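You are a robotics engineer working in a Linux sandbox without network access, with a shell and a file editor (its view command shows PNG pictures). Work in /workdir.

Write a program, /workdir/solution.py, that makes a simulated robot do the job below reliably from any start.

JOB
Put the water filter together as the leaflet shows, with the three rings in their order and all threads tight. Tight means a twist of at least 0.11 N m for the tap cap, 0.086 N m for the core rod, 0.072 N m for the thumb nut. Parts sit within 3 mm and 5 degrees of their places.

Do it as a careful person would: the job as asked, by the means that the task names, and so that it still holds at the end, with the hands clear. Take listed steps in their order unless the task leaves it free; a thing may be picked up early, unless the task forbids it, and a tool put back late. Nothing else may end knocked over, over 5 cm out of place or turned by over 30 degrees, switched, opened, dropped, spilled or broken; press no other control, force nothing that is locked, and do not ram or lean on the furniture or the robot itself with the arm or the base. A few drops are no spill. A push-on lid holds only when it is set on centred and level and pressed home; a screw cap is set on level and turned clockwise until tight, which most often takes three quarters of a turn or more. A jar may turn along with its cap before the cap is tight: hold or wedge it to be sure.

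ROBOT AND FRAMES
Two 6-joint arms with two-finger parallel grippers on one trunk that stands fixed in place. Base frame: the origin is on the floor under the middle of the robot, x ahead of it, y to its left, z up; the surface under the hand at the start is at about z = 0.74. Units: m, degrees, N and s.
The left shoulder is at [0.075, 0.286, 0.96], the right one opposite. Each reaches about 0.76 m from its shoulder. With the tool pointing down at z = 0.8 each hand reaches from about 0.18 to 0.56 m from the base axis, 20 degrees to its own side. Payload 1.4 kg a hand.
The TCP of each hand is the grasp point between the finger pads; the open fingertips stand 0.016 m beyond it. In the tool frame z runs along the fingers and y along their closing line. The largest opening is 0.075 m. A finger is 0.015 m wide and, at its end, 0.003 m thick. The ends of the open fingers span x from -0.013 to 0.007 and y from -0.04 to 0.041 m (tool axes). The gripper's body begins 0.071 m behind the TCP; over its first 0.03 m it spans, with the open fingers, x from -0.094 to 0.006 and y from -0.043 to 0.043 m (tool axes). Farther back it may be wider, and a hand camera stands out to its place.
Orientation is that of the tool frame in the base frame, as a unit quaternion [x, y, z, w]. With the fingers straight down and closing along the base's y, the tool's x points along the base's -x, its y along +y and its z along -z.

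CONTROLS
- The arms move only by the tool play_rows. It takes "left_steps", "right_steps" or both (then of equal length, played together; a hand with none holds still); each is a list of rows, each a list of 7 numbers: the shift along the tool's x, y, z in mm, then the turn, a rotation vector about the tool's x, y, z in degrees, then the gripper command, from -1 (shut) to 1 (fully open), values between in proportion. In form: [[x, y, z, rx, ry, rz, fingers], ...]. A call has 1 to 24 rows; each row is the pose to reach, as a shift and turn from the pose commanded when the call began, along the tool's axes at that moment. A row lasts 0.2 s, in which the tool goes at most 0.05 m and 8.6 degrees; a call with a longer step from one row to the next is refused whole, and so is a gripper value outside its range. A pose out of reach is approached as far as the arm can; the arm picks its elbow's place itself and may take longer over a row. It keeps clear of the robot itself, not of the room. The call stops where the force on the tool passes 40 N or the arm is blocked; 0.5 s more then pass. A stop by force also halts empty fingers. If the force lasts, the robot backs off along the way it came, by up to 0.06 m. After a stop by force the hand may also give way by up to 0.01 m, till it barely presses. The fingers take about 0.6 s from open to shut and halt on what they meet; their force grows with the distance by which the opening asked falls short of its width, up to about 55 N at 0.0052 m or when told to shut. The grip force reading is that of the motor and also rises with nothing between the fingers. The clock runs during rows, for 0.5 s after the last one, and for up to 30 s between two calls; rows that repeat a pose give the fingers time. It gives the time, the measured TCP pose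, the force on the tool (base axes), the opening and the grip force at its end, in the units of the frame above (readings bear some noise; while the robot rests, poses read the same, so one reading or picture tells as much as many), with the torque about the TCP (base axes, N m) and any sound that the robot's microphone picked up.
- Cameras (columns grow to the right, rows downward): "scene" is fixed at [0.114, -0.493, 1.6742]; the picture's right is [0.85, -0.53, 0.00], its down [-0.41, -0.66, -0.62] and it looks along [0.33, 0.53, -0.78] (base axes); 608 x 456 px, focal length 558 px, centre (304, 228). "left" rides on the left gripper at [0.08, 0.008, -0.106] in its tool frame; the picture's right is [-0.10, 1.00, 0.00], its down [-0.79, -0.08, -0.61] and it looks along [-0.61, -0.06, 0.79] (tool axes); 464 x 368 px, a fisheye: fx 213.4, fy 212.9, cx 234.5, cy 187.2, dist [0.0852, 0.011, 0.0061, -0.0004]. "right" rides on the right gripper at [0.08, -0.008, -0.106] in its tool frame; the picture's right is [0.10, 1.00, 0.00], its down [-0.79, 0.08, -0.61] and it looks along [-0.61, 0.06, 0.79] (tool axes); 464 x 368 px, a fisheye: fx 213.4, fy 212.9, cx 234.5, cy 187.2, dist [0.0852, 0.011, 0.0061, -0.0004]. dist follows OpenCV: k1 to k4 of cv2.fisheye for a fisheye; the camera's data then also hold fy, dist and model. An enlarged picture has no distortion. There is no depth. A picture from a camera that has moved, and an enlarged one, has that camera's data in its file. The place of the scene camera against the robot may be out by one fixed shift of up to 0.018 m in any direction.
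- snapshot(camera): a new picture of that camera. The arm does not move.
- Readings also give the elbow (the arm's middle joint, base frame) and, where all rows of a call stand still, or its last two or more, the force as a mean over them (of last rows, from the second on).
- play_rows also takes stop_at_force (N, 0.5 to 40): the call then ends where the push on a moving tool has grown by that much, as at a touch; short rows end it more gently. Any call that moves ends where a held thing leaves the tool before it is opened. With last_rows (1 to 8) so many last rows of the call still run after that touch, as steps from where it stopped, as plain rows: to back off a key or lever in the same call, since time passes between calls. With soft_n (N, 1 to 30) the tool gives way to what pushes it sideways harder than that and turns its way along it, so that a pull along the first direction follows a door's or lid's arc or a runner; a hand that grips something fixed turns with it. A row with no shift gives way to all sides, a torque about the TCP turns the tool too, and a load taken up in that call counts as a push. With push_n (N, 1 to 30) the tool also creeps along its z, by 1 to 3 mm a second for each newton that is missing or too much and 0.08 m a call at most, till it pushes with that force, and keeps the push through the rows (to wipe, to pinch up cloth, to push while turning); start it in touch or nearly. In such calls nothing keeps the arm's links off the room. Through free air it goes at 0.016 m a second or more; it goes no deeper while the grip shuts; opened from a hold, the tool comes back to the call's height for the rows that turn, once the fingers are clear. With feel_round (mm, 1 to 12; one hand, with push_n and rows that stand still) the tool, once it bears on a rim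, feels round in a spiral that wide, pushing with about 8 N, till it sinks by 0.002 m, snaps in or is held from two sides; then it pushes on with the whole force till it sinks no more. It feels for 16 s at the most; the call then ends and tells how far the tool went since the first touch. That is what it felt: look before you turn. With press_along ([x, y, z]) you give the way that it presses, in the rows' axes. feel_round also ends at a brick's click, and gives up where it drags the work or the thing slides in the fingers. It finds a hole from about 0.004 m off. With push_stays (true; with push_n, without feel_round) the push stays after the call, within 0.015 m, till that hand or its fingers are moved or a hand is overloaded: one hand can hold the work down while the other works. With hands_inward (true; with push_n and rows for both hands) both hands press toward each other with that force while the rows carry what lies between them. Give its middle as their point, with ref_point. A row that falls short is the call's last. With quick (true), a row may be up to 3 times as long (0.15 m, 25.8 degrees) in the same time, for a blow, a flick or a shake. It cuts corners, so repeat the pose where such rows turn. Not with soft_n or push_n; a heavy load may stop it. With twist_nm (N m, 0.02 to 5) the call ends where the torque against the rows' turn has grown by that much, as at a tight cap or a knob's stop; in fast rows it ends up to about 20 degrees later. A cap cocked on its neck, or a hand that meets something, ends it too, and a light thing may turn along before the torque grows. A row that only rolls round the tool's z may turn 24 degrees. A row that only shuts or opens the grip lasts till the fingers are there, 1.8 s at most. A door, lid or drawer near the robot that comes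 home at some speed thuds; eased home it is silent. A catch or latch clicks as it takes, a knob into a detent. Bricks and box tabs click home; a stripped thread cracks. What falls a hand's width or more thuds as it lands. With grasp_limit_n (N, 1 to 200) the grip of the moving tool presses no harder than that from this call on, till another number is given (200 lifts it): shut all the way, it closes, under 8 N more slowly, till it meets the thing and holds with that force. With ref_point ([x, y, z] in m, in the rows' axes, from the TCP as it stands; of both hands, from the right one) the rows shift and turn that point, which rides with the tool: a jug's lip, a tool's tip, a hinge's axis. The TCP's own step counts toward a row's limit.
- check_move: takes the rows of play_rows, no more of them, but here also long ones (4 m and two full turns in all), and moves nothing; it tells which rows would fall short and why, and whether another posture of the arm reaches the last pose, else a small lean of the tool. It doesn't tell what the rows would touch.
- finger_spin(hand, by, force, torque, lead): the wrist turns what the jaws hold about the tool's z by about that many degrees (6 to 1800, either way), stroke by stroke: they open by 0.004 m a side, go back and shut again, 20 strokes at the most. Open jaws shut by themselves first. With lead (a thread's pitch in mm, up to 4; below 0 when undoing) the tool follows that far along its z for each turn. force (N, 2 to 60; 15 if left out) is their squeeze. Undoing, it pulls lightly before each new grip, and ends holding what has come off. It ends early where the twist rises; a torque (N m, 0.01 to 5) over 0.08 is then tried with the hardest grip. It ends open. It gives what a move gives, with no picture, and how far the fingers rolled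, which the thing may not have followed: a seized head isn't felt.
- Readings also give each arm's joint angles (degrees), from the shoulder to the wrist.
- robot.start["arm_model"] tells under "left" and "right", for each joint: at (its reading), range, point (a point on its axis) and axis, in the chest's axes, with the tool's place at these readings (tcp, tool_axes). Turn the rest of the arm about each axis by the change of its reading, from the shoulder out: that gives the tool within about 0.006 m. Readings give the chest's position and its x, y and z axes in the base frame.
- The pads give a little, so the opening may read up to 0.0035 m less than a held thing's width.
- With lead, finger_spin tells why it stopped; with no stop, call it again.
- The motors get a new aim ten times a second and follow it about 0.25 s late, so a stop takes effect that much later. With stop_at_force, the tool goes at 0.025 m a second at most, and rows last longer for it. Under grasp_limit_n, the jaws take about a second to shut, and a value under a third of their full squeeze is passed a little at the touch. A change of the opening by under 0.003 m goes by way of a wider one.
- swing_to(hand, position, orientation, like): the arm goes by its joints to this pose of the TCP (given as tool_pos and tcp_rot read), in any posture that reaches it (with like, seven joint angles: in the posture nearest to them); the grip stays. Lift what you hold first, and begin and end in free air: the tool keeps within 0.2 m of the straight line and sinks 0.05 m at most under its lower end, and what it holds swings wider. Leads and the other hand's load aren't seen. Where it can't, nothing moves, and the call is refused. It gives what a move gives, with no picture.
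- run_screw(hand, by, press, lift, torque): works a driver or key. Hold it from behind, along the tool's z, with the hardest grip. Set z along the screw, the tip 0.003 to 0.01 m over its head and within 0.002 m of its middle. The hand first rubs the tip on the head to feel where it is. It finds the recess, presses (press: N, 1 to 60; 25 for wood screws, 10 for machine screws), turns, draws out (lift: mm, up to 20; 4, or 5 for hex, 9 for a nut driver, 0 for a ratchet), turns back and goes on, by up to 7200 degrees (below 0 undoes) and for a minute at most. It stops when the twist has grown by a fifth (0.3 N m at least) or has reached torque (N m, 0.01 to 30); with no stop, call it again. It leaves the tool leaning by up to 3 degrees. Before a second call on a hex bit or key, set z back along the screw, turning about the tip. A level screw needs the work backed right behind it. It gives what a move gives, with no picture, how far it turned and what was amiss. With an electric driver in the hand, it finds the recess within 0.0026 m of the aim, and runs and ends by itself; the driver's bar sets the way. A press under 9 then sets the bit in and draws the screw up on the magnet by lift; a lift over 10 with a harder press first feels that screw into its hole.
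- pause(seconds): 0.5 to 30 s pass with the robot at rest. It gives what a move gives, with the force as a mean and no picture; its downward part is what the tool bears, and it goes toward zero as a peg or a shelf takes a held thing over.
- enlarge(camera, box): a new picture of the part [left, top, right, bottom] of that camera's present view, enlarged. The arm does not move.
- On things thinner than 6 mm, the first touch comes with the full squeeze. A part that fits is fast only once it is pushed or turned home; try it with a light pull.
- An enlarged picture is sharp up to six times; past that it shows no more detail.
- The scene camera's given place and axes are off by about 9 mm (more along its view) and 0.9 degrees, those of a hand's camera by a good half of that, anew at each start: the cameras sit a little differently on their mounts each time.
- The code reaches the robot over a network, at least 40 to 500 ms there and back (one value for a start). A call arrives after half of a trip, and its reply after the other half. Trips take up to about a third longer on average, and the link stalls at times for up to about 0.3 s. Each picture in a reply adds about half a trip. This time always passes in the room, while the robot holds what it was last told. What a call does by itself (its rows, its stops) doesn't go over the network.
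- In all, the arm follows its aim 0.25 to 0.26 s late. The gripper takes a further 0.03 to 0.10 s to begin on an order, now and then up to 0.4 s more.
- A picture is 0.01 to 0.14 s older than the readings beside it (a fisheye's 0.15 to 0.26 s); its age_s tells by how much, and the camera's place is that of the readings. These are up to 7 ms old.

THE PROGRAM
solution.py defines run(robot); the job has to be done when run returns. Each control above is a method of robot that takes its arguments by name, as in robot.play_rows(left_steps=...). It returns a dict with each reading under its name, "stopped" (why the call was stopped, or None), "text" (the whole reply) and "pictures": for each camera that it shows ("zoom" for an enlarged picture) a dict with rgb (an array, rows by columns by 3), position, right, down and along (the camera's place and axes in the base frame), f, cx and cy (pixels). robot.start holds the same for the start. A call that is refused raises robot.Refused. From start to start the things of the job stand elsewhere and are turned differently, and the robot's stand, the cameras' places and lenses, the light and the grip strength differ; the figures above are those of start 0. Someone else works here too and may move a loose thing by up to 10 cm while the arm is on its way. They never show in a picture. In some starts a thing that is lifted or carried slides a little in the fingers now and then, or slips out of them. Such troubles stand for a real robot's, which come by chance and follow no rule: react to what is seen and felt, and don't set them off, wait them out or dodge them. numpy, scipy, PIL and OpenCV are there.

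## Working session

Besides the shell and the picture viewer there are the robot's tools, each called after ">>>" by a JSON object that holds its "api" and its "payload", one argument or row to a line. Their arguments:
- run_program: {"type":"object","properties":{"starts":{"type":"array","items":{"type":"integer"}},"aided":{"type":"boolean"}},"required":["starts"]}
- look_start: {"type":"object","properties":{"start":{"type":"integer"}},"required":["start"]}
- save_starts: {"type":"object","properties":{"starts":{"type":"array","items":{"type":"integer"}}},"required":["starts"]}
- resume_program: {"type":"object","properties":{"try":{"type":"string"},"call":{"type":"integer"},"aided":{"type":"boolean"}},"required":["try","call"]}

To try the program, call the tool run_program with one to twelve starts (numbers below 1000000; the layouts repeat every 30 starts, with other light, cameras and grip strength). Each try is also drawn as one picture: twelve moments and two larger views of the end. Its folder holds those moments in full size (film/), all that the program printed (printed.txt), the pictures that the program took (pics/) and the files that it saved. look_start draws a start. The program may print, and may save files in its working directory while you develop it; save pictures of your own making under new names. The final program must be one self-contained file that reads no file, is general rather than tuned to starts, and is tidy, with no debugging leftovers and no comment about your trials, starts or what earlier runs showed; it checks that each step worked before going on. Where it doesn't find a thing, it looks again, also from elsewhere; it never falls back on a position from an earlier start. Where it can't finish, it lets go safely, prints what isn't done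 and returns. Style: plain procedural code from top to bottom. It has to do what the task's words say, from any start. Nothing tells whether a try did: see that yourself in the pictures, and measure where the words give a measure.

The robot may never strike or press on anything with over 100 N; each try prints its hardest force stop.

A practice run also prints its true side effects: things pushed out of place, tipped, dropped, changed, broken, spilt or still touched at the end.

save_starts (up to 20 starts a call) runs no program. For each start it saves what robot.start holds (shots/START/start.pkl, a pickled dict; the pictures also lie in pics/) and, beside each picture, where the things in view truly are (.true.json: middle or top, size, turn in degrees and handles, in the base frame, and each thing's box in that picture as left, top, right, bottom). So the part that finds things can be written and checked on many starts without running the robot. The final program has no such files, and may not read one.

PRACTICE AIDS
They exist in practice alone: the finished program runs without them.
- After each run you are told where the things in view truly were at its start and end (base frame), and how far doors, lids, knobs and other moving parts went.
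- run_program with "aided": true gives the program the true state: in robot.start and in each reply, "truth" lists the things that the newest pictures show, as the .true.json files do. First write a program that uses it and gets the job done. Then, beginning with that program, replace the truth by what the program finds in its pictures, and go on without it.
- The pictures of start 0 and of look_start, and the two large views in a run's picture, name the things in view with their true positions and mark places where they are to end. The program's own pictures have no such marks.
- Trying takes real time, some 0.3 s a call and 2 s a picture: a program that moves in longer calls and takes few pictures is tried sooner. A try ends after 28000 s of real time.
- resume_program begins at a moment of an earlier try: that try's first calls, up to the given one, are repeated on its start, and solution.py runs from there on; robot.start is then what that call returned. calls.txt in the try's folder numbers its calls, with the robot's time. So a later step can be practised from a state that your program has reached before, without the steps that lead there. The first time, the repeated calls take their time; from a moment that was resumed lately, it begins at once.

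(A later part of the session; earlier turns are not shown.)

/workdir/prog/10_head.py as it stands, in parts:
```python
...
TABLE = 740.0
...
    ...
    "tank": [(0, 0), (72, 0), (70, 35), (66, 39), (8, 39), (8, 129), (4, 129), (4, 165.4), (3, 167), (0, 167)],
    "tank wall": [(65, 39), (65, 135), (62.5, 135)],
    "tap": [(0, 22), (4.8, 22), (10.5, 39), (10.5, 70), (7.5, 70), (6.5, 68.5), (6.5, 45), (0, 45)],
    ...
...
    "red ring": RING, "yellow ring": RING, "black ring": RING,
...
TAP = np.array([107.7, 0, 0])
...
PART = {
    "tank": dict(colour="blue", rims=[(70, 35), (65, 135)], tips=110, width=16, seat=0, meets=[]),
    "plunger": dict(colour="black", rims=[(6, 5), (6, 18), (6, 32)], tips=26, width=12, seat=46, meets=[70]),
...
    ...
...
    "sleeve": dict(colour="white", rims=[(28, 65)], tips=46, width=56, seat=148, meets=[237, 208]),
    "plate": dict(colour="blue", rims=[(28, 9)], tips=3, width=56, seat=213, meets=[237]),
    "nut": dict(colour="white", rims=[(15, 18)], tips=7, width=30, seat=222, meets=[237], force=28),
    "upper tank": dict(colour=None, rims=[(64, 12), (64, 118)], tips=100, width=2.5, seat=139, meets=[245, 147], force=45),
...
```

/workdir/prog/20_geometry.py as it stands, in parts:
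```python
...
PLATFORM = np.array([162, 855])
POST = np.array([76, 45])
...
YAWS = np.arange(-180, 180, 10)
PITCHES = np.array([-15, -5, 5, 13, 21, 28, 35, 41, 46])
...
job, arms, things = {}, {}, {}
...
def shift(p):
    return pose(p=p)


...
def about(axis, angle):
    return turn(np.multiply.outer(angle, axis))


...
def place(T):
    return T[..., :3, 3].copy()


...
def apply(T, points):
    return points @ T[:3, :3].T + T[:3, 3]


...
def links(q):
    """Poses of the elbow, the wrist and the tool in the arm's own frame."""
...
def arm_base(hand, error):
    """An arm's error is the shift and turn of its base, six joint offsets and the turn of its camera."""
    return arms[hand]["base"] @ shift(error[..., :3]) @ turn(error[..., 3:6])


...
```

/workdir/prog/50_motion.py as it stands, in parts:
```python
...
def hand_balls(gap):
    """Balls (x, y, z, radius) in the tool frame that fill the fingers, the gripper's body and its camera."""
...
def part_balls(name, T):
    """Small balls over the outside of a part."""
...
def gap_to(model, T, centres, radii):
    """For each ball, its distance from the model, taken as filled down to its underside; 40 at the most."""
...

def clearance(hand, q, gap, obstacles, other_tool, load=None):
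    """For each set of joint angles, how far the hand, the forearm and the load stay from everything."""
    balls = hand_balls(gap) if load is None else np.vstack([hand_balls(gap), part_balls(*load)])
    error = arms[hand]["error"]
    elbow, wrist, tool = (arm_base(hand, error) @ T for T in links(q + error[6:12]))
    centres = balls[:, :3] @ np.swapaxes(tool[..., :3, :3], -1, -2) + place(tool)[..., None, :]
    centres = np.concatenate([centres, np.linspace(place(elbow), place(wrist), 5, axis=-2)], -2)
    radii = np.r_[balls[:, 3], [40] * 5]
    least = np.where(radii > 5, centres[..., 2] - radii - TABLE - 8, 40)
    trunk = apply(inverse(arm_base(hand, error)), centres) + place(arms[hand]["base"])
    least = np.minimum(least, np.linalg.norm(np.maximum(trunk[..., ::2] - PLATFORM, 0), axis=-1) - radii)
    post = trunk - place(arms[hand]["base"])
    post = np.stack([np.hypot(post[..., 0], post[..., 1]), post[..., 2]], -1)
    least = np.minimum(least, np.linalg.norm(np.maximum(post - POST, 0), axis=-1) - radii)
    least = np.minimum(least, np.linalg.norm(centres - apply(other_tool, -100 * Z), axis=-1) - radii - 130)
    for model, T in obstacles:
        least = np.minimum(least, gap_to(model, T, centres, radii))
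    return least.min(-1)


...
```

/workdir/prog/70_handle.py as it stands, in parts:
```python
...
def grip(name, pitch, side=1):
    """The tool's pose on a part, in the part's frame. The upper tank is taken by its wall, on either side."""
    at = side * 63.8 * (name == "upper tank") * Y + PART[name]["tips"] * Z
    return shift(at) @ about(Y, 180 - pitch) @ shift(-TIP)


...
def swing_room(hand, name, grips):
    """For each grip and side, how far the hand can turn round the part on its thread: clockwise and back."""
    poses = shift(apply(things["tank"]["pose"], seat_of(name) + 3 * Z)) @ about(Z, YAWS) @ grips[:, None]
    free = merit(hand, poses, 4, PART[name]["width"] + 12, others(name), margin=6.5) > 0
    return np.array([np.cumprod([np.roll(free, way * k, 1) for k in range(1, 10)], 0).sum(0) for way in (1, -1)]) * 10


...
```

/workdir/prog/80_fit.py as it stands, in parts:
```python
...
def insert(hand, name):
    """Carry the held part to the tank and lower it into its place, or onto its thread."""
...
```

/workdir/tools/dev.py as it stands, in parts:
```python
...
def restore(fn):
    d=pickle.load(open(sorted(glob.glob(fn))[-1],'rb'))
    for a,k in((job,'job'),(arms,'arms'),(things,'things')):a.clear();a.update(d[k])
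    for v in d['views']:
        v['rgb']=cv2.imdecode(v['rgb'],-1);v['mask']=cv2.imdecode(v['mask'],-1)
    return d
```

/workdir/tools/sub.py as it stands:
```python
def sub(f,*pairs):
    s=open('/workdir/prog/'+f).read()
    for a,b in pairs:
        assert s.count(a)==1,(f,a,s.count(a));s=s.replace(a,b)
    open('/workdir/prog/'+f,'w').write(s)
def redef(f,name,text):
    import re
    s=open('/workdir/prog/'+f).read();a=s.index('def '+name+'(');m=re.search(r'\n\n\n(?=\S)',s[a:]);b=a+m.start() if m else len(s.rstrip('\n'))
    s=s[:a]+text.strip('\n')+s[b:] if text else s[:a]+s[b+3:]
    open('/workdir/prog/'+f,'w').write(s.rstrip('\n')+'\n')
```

View /workdir/tmp/m.png

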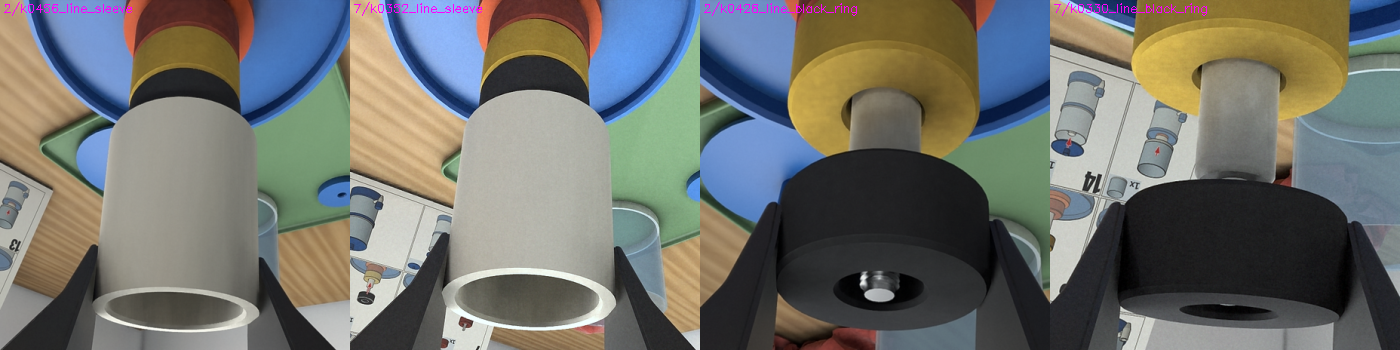

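```bash
cd /workdir && python - <<'E'
import sys;sys.path.insert(0,'tools')
from sub import *
sub('10_head.py',('meets=[237, 208]','meets=[237, 211]'),('tips=26, width=12','tips=27, width=12'),('width=2.5,','width=3.5,'),('tips=110, width=16','tips=110, width=17'),
('"red ring": RING, "yellow ring": RING, "black ring": RING,','"red ring": RING, "yellow ring": RING,\n    "black ring": [(8.7, 0.2), (22, 0.2), (22.35, 18.4), (21.2, 19.6), (9.7, 19.6), (8.7, 18.4), (8.7, 0.2)],'))
redef('50_motion.py','clearance','''
def ball_centres(q, balls):
    """Where the hand's balls, and five more along the forearm, lie in the arm's own frame."""
    elbow, wrist, tool = links(q)
    centres = balls[:, :3] @ np.swapaxes(tool[..., :3, :3], -1, -2) + place(tool)[..., None, :]
    return np.concatenate([centres, np.linspace(place(elbow), place(wrist), 5, axis=-2)], -2)


def gap_to_body(hand, centres):
    platform = (centres + place(arms[hand]["base"]))[..., ::2] - PLATFORM
    post = np.stack([np.hypot(centres[..., 0], centres[..., 1]), centres[..., 2]], -1) - POST
    return np.linalg.norm(np.maximum([platform, post], 0), axis=-1).min(0)


def clearance(hand, q, gap, obstacles, other_tool, load=None):
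    """For each set of joint angles, how far the hand, the forearm and the load stay from everything.

    The robot guards its body by its own readings, so the hand has to be clear of it by those as well."""
    balls = hand_balls(gap) if load is None else np.vstack([hand_balls(gap), part_balls(*load)])
    error, radii = arms[hand]["error"], np.r_[balls[:, 3], [40] * 5]
    centres = ball_centres(q + error[6:12], balls)
    least = np.minimum(gap_to_body(hand, centres), gap_to_body(hand, ball_centres(q, balls))) - radii - 4
    centres = apply(arm_base(hand, error), centres)
    least = np.minimum(least, np.where(radii > 5, centres[..., 2] - radii - TABLE - 8, 40))
    least = np.minimum(least, np.linalg.norm(centres - apply(other_tool, -100 * Z), axis=-1) - radii - 130)
    for model, T in obstacles:
        least = np.minimum(least, gap_to(model, T, centres, radii))
    return least.min(-1)
''')
E
cat > tmp/a.py <<'E'
import sys;sys.path.insert(0,'tools')
from dev import *
for run in (11,4):
  restore(f'runs/020_start{run}/k*mapped.pkl')
  for n in list(things):
    if n!='tank':del things[n]
  for x,y in((320,20),(340,-30),(370,70),(380,-110),(420,-30)):
    print(run,x,y,end=': ')
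    for h in(-135,-115,-105,-95,-85,-70):
        things['tank']['pose']=shift([x,y,740])@about(Z,h)
        r=swing_room('right','cap',grip('cap',PITCHES));v=r.min(0)+r.sum(0);i,k=np.unravel_index(v.argmax(),v.shape)
        print(f"{h}: p{PITCHES[i]} {YAWS[k]-r[0,i,k]}..{YAWS[k]+r[1,i,k]}",end=' | ')
    print()
E
python tmp/a.py
```

```text
11 320 20: -135: p35 70..130 | -115: p35 60..140 | -105: p35 50..130 | -95: p35 40..130 | -85: p35 20..130 | -70: p-15 -90..10 | 
11 340 -30: -135: p35 60..130 | -115: p35 50..130 | -105: p35 40..120 | -95: p35 30..120 | -85: p35 10..120 | -70: p-15 -100..10 | 
11 370 70: -135: p35 40..130 | -115: p35 20..140 | -105: p35 -10..140 | -95: p35 0..130 | -85: p35 10..130 | -70: p35 30..130 | 
11 380 -110: -135: p35 50..110 | -115: p35 30..110 | -105: p35 -10..110 | -95: p35 0..110 | -85: p-15 -110..-10 | -70: p-15 -110..10 | 
11 420 -30: -135: p35 -40..130 | -115: p35 -20..120 | -105: p35 -10..120 | -95: p35 0..120 | -85: p35 10..120 | -70: p-5 -100..0 | 
4 320 20: -135: p35 70..130 | -115: p35 60..140 | -105: p35 50..140 | -95: p35 40..140 | -85: p35 20..140 | -70: p35 30..130 | 
4 340 -30: -135: p35 70..130 | -115: p35 50..130 | -105: p35 40..130 | -95: p35 30..130 | -85: p35 10..130 | -70: p-15 -90..10 | 
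4 370 70: -135: p35 50..130 | -115: p35 30..140 | -105: p35 -10..140 | -95: p35 0..140 | -85: p35 10..140 | -70: p35 30..140 | 
4 380 -110: -135: p35 50..120 | -115: p35 20..110 | -105: p35 -10..110 | -95: p35 0..110 | -85: p-15 -110..-10 | -70: p-15 -110..10 | 
4 420 -30: -135: p35 -40..130 | -115: p35 -20..130 | -105: p35 -10..130 | -95: p35 0..120 | -85: p35 10..120 | -70: p-5 -90..0 | 
```

```bash
cd /workdir && cat > tmp/a.py <<'E'
import sys;sys.path.insert(0,'tools')
from dev import *
for run in (11,):
  restore(f'runs/020_start{run}/k*mapped.pkl')
  for n in list(things):
    if n!='tank':del things[n]
  for hand,H in(('right',(-70,-60,-45,-30,-15,0)),('left',(-135,-115,-100,-85,-70,-50))):
   for x,y in((320,20),(340,-30),(370,70),(380,-110)):
    print(hand[0],x,y,end=': ')
    for h in H:
        things['tank']['pose']=shift([x,y,740])@about(Z,h)
        r=swing_room(hand,'cap',grip('cap',PITCHES));v=r.min(0)+r.sum(0);i,k=np.unravel_index(v.argmax(),v.shape)
        print(f"{h}: p{PITCHES[i]} {YAWS[k]-r[0,i,k]}..{YAWS[k]+r[1,i,k]}",end=' | ')
    print()
np.set_printoptions(precision=0)
b=hand_balls(44)
for p in (-15,-5,5):
    T=shift(TAP+63*Z)@about(Z,np.arange(0,131,10))@grip('cap',p)
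    c=b[:,:3]@np.swapaxes(T[:,:3,:3],1,2)+place(T)[:,None]
    print(p,gap_to([('tank',0*X),('tank wall',0*X)],np.eye(4),c,b[:,3]).min(1))
E
python tmp/a.py
```

```text
r 320 20: -70: p-15 -90..10 | -60: p-15 -90..10 | -45: p-5 -90..30 | -30: p5 -80..30 | -15: p5 -70..40 | 0: p5 -60..60 | 
r 340 -30: -70: p-15 -100..10 | -60: p-15 -100..20 | -45: p-5 -90..30 | -30: p-5 -90..40 | -15: p5 -70..40 | 0: p5 -60..60 | 
r 370 70: -70: p35 30..130 | -60: p35 40..130 | -45: p5 -80..10 | -30: p35 70..120 | -15: p35 70..110 | 0: p28 -10..10 | 
r 380 -110: -70: p-15 -110..10 | -60: p-5 -110..10 | -45: p-5 -110..30 | -30: p-5 -100..40 | -15: p5 -70..40 | 0: p5 -60..60 | 
l 320 20: -135: p5 -180..-80 | -115: p-5 -180..-40 | -100: p5 -160..-40 | -85: p5 -140..-30 | -70: p5 -130..-10 | -50: p5 -110..10 | 
l 340 -30: -135: p5 -180..-80 | -115: p5 -170..-60 | -100: p13 -140..-60 | -85: p13 -80..-50 | -70: p28 -80..-60 | -50: p28 -60..-40 | 
l 370 70: -135: p-5 -170..-60 | -115: p-5 -170..-40 | -100: p5 -160..-40 | -85: p5 -140..-30 | -70: p5 -130..-10 | -50: p5 -110..10 | 
l 380 -110: -135: p-15 -180..-170 | -115: p35 -30..-20 | -100: p-15 -180..-180 | -85: p-15 -180..-180 | -70: p-15 -180..-180 | -50: p-15 -180..-180 | 
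-15 [ 40.  36.  32.  28.  24.  21.  19.  15.   9.   4.   0.  -5. -11.  -7.]
-5 [38. 35. 31. 27. 24. 19. 13.  9.  5.  2.  1. -4. -9. -9.]
5 [15. 19. 25. 20. 15. 10.  7.  4.  2.  2.  1. -2. -7. -6.]
```

```bash
cd /workdir && ls prog tools exp runs && wc -l prog/*
```

```text
exp:
body1.py
creep1.py
full1.py
full2.py
jam1.py
jam2.py
mech1.py
screw1.py
screw2.py
screw3.py
screw4.py
survey.py

prog:
10_head.py
20_geometry.py
30_vision.py
40_find.py
50_motion.py
60_survey.py
70_handle.py
80_fit.py
85_run.py
90_dev.py

runs:
002_start0
003_start0
004_start0
004_start11
004_start5
004_start7
005_start11
005_start7
006_start12
006_start14
006_start19
006_start2
006_start3
006_start6
007_start0
007_start7
008_start1
008_start12
008_start15
008_start2
008_start4
008_start5
009_start12
009_start13
009_start17
010_start12
011_start12
012_start12
013_start12
014_start12
014_start7
015_start1
015_start10
015_start13
015_start18
015_start2
015_start9
016_start13
017_start18
018_start13
019_start0
020_start0
020_start1
020_start11
020_start12
020_start13
020_start2
020_start3
020_start4
020_start5
020_start6
020_start7
020_start8

tools:
build.py
bundle.py
cal0.py
cal1.py
cal2.py
cal3.py
cal4.py
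cal5.py
cal6.py
col.py
dev.py
fing.py
k2.py
kin.py
lay.py
leaf.py
lib0.py
lib1.py
mock.py
mont.py
moved.py
pecks.py
refine.py
seg.sh
show.py
stats.py
stiff.py
strokes.py
sub.py
t_map.py
t_map2.py
t_plan.py
tail.sh
   74 prog/10_head.py
  139 prog/20_geometry.py
  222 prog/30_vision.py
  249 prog/40_find.py
  278 prog/50_motion.py
   62 prog/60_survey.py
  276 prog/70_handle.py
  227 prog/80_fit.py
   55 prog/85_run.py
   43 prog/90_dev.py
 1625 total
```

```bash
cd /workdir && cat prog/10_head.py prog/20_geometry.py
```

```text
"""Put the water filter together.

Lengths are in mm and angles in degrees; a pose is a 4 x 4 matrix. Every part is round, so it is found by laying
the edges of its half section over the hand cameras' pictures. The same sightings calibrate the two arms.
"""
import cv2
import numpy as np
from scipy.spatial.transform import Rotation

X, Y, Z = np.eye(3)
HANDS = ("left", "right")
TABLE = 740.0

# Half sections as (radius, height) above the part's underside.
RING = [(8.7, 0.65), (21.85, 0.65), (22.15, 18.9), (21, 20.1), (9.6, 20.1), (8.7, 18.9), (8.7, 0.65)]
SECTION = {
    "tank": [(0, 0), (72, 0), (70, 35), (66, 39), (8, 39), (8, 129), (4, 129), (4, 165.4), (3, 167), (0, 167)],
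    "tank wall": [(65, 39), (65, 135), (62.5, 135)],
    "tap": [(0, 22), (4.8, 22), (10.5, 39), (10.5, 70), (7.5, 70), (6.5, 68.5), (6.5, 45), (0, 45)],
    "plunger": [(0, 0), (3.7, 0), (5.96, 3), (6, 34.65), (5.15, 35.85), (0, 35.85)],
    "cap": [(0, 0), (16.12, 0), (15.8, 25.3), (0, 27)],
    "deck": [(4.5, 0), (60, 0), (61, 5.9), (69.5, 5.9), (69.5, 17.9), (67.2, 17.9), (65.9, 9.8), (14.2, 9.8),
             (14.2, 20.4), (13, 21.9), (4.4, 21.9), (4.5, 0)],
    "gasket": [(14.75, 0), (28, 0), (28.05, 9.1), (14.6, 9.1), (14.75, 0)],
    "rod": [(0, 0), (8.06, 0), (8.1, 62.7), (6.5, 63), (3.85, 63), (3.7, 84), (3, 86), (0, 86)],
    "red ring": RING, "yellow ring": RING,
    "black ring": [(8.7, 0.2), (22, 0.2), (22.35, 18.4), (21.2, 19.6), (9.7, 19.6), (8.7, 18.4), (8.7, 0.2)],
    "sleeve": [(22.8, 1.5), (28.4, 0), (28.25, 65.5), (23.95, 65.5), (23, 64), (22.8, 1.5)],
    "plate": [(5.4, 0), (28.1, 0), (28.15, 9.15), (5.55, 9.15), (5.4, 0)],
    "nut": [(0, 0), (15.2, 0), (14.95, 18.35), (0, 20)],
    "upper tank": [(62, 0), (64.5, 0), (65, 12), (62, 12), (62, 0)],
    "upper wall": [(65, 12), (65, 118), (62.6, 118)],
    "lid": [(0, 0), (60, 0), (61, 6), (67, 6), (67, 10), (11, 15), (13, 35), (11, 37), (0, 37)],
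}
CLEAR = ("tank wall", "upper wall")
# Parts that are spotted by their upright sides, as darker or lighter than what lies beside them.
SLIM = {"plunger": -1, "rod": 1}
TAP = np.array([107.7, 0, 0])
PIECES = {"tank": [("tank wall", 0 * X), ("tap", TAP)], "upper tank": [("upper wall", 0 * X)]}

# In the leaflet's order. rims: circles (radius, height) by which the part is spotted; tips: height of the
# fingertips on it; width: what they close on; seat: height of its underside in the finished filter; meets: the
# heights of its underside at which it has to find its way over or into something.
PART = {
    "tank": dict(colour="blue", rims=[(70, 35), (65, 135)], tips=110, width=17, seat=0, meets=[]),
    "plunger": dict(colour="black", rims=[(6, 5), (6, 18), (6, 32)], tips=27, width=12, seat=46, meets=[70]),
    "cap": dict(colour="blue", rims=[(16, 1), (16, 25)], tips=15, width=32, seat=62, meets=[82, 70], force=30),
    "deck": dict(colour="blue", rims=[(69.5, 18)], tips=13.5, width=28, seat=129, meets=[167]),
    "gasket": dict(colour="orange", rims=[(28, 9)], tips=3, width=56, seat=139, meets=[167, 151]),
    "rod": dict(colour="white", rims=[(8, 42), (8, 58), (3.5, 85)], tips=44, width=16, seat=151, meets=[167], force=45),
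    "red ring": dict(colour="red", rims=[(22, 19)], tips=6, width=44, seat=151, meets=[237, 214]),
    "yellow ring": dict(colour="yellow", rims=[(22, 19)], tips=6, width=44, seat=171, meets=[237, 214]),
    "black ring": dict(colour="black", rims=[(22, 19)], tips=6, width=44, seat=191, meets=[237, 214]),
    "sleeve": dict(colour="white", rims=[(28, 65)], tips=46, width=56, seat=148, meets=[237, 211]),
    "plate": dict(colour="blue", rims=[(28, 9)], tips=3, width=56, seat=213, meets=[237]),
    "nut": dict(colour="white", rims=[(15, 18)], tips=7, width=30, seat=222, meets=[237], force=28),
    "upper tank": dict(colour=None, rims=[(64, 12), (64, 118)], tips=100, width=3.5, seat=139, meets=[245, 147], force=45),
    "lid": dict(colour="blue", rims=[(67, 10)], tips=20, width=25, seat=250, meets=[257]),
}

# The threads: the twist that is tight (N m), the pitch, and the turn from the first touch to the stop.
THREAD = {"cap": (0.11, 2.0, 1080), "rod": (0.086, 1.25, 2160), "nut": (0.072, 1.25, 2160)}

# Ranges of hue, saturation and value.
COLOUR = {
    "blue": [(203, 232), (0.33, 1), (0.1, 1)], "red": [(-5, 12), (0.42, 1), (0.2, 1)],
    "orange": [(11, 21), (0.55, 1), (0.25, 1)], "yellow": [(39, 58), (0.48, 1), (0.25, 1)],
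    "black": [(0, 360), (0, 0.4), (0, 0.42)], "white": [(0, 360), (0, 0.2), (0.45, 1)],
    "wood": [(20, 42), (0.24, 0.56), (0.2, 1)], None: [(0, 360), (0, 1), (0, 1)],
}

# Where the right hand looks at the table from: x, y, height, yaw and pitch. It rests at the last one.
VIEWPOINTS = [(330, -120, 270, 50, 5), (480, -170, 270, 0, 25), (330, -230, 250, -30, 0),
              (510, -420, 240, 25, 22), (270, -420, 270, 30, 5)]

# Joint limits, the lag that friction leaves in each joint, and the play between each motor and its link.
LOWEST = np.array([-140, -85, 20, -87, -87, -117])
HIGHEST = np.array([140, 117, 172, 87, 87, 117])
LAG = np.array([0.28, 0.55, 0.5, 0.35, 0.33, 0.3])
PLAY = np.array([0.15, 0.05, 0.04, 0.05, 0.08, 0.07])
# Stiffness of the joints, from N m a radian to N mm a square degree.
STIFFNESS = np.array([80, 80, 80, 40, 10, 10]) * 1000 * np.radians(1) ** 2
# The upper front edge (x, z) of the platform that the arms stand on, and the radius and top of an arm's post.
PLATFORM = np.array([162, 855])
POST = np.array([76, 45])

# The middle of the fingers' ends, and a finger's outline from its front root round the tip to its back (tool frame).
TIP = np.array([1.0, 0, 16])
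FINGER = np.array([[13, 22, -60], [9, 6.3, -16.7], [6.9, 1.7, 13.6], [4.7, 0, 16], [-8.5, 0, 14.8], [-45, 0.9, -33]])
WIDE_OPEN = 75.0

# The stretch of table within the arms' reach, as its two corners.
FIELD = np.array([[150, -720], [800, 720]])

# The sides from which a part may be taken, and how far the fingers may lean outward.
YAWS = np.arange(-180, 180, 10)
PITCHES = np.array([-15, -5, 5, 13, 21, 28, 35, 41, 46])
TANK_WEIGHT = 5.5

# What is known while the job runs.
job, arms, things = {}, {}, {}


# ---------------------------------------------------------------- geometry

def unit(v):
    return v / (np.linalg.norm(v, axis=-1, keepdims=True) + 1e-12)


def pose(R=np.eye(3), p=0 * X):
    T = np.zeros(np.broadcast_shapes(np.shape(R)[:-2], np.shape(p)[:-1]) + (4, 4))
    T[..., :3, :3], T[..., :3, 3], T[..., 3, 3] = R, p, 1
    return T


def shift(p):
    return pose(p=p)


def turn(v):
    """The turn by a rotation vector, or by each of many."""
    R = Rotation.from_rotvec(np.radians(np.reshape(v, (-1, 3)))).as_matrix()
    return pose(R.reshape(np.shape(v) + (3,)))


def about(axis, angle):
    return turn(np.multiply.outer(angle, axis))


def turn_of(T):
    v = Rotation.from_matrix(T[..., :3, :3].reshape(-1, 3, 3)).as_rotvec()
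    return np.degrees(v).reshape(T.shape[:-2] + (3,))


def place(T):
    return T[..., :3, 3].copy()


def inverse(T):
    return np.linalg.inv(T)


def apply(T, points):
    return points @ T[:3, :3].T + T[:3, 3]


def heading(v):
    return np.degrees(np.arctan2(v[..., 1], v[..., 0]))


def lean(T):
    return np.degrees(np.arccos(np.clip(T[2, 2], -1, 1)))


def pitch_of(T):
    """How far a tool's fingers lean away from its camera."""
    return np.degrees(np.arcsin(-T[2, 0]))


def on_table(T):
    return shift([*place(T)[:2], TABLE]) @ about(Z, heading(T[:3, 0]))


def links(q):
    """Poses of the elbow, the wrist and the tool in the arm's own frame."""
    q = np.moveaxis(q, -1, 0)
    elbow = about(Z, q[0]) @ shift(20 * X) @ about(Y, q[1]) @ shift(264 * Z)
    wrist = elbow @ about(Y, q[2] - 90) @ shift([245, 0, 60])
    hand = wrist @ about(Y, q[3]) @ shift(74 * X) @ about(Z, q[4]) @ about(X, q[5])
    return elbow, wrist, hand @ shift([166.3, 0, -44]) @ about(Y, 90)


def solve_arm(T):
    """Joint angles for a tool pose in the arm's own frame; out of reach they lie beyond the limits."""
    w = place(T @ shift([-44, 0, -166.3]))
    swing = heading(w)
    T = about(Z, -swing) @ T @ about(Y, -90)
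    pitch = np.arctan2(-T[..., 2, 0], T[..., 0, 0])
    side = np.degrees(np.arcsin(np.clip(T[..., 1, 0], -1, 1)))
    rest = about(Z, -side) @ about(Y, -np.degrees(pitch)) @ T
    out, up = np.hypot(w[..., 0], w[..., 1]) - 20 - 74 * np.cos(pitch), w[..., 2] + 74 * np.sin(pitch)
    upper, fore = 264, np.hypot(245, 60)
    bend = np.arccos(np.clip((out ** 2 + up ** 2 - upper ** 2 - fore ** 2) / (2 * upper * fore), -1, 1))
    shoulder = np.degrees(np.arctan2(out, up) - np.arctan2(fore * np.sin(bend), upper + fore * np.cos(bend)))
    elbow = np.degrees(bend + np.arctan2(60, 245))
    roll = np.degrees(np.arctan2(rest[..., 2, 1], rest[..., 1, 1]))
    return np.stack([swing, shoulder, elbow, np.degrees(pitch) - shoulder - elbow + 90, side, roll], -1)


def joint_room(q):
    return np.minimum(q - LOWEST, HIGHEST - q).min(-1)


def arm_base(hand, error):
    """An arm's error is the shift and turn of its base, six joint offsets and the turn of its camera."""
    return arms[hand]["base"] @ shift(error[..., :3]) @ turn(error[..., 3:6])


def tool_at(hand, q=None, error=None):
    """Where the tool truly is at these joint angles (by default the present ones)."""
    q = arms[hand]["links"] if q is None else q
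    error = arms[hand]["error"] if error is None else error
    return arm_base(hand, error) @ links(q + error[..., 6:12])[2]


def camera_at(hand, q=None, error=None):
    error = arms[hand]["error"] if error is None else error
    return tool_at(hand, q, error) @ shift(TIP) @ turn(error[..., 12:]) @ shift(-TIP) @ arms[hand]["mount"]


def joints_for(hand, T):
    error = arms[hand]["error"]
    return solve_arm(inverse(arm_base(hand, error)) @ T) - error[6:12]
```

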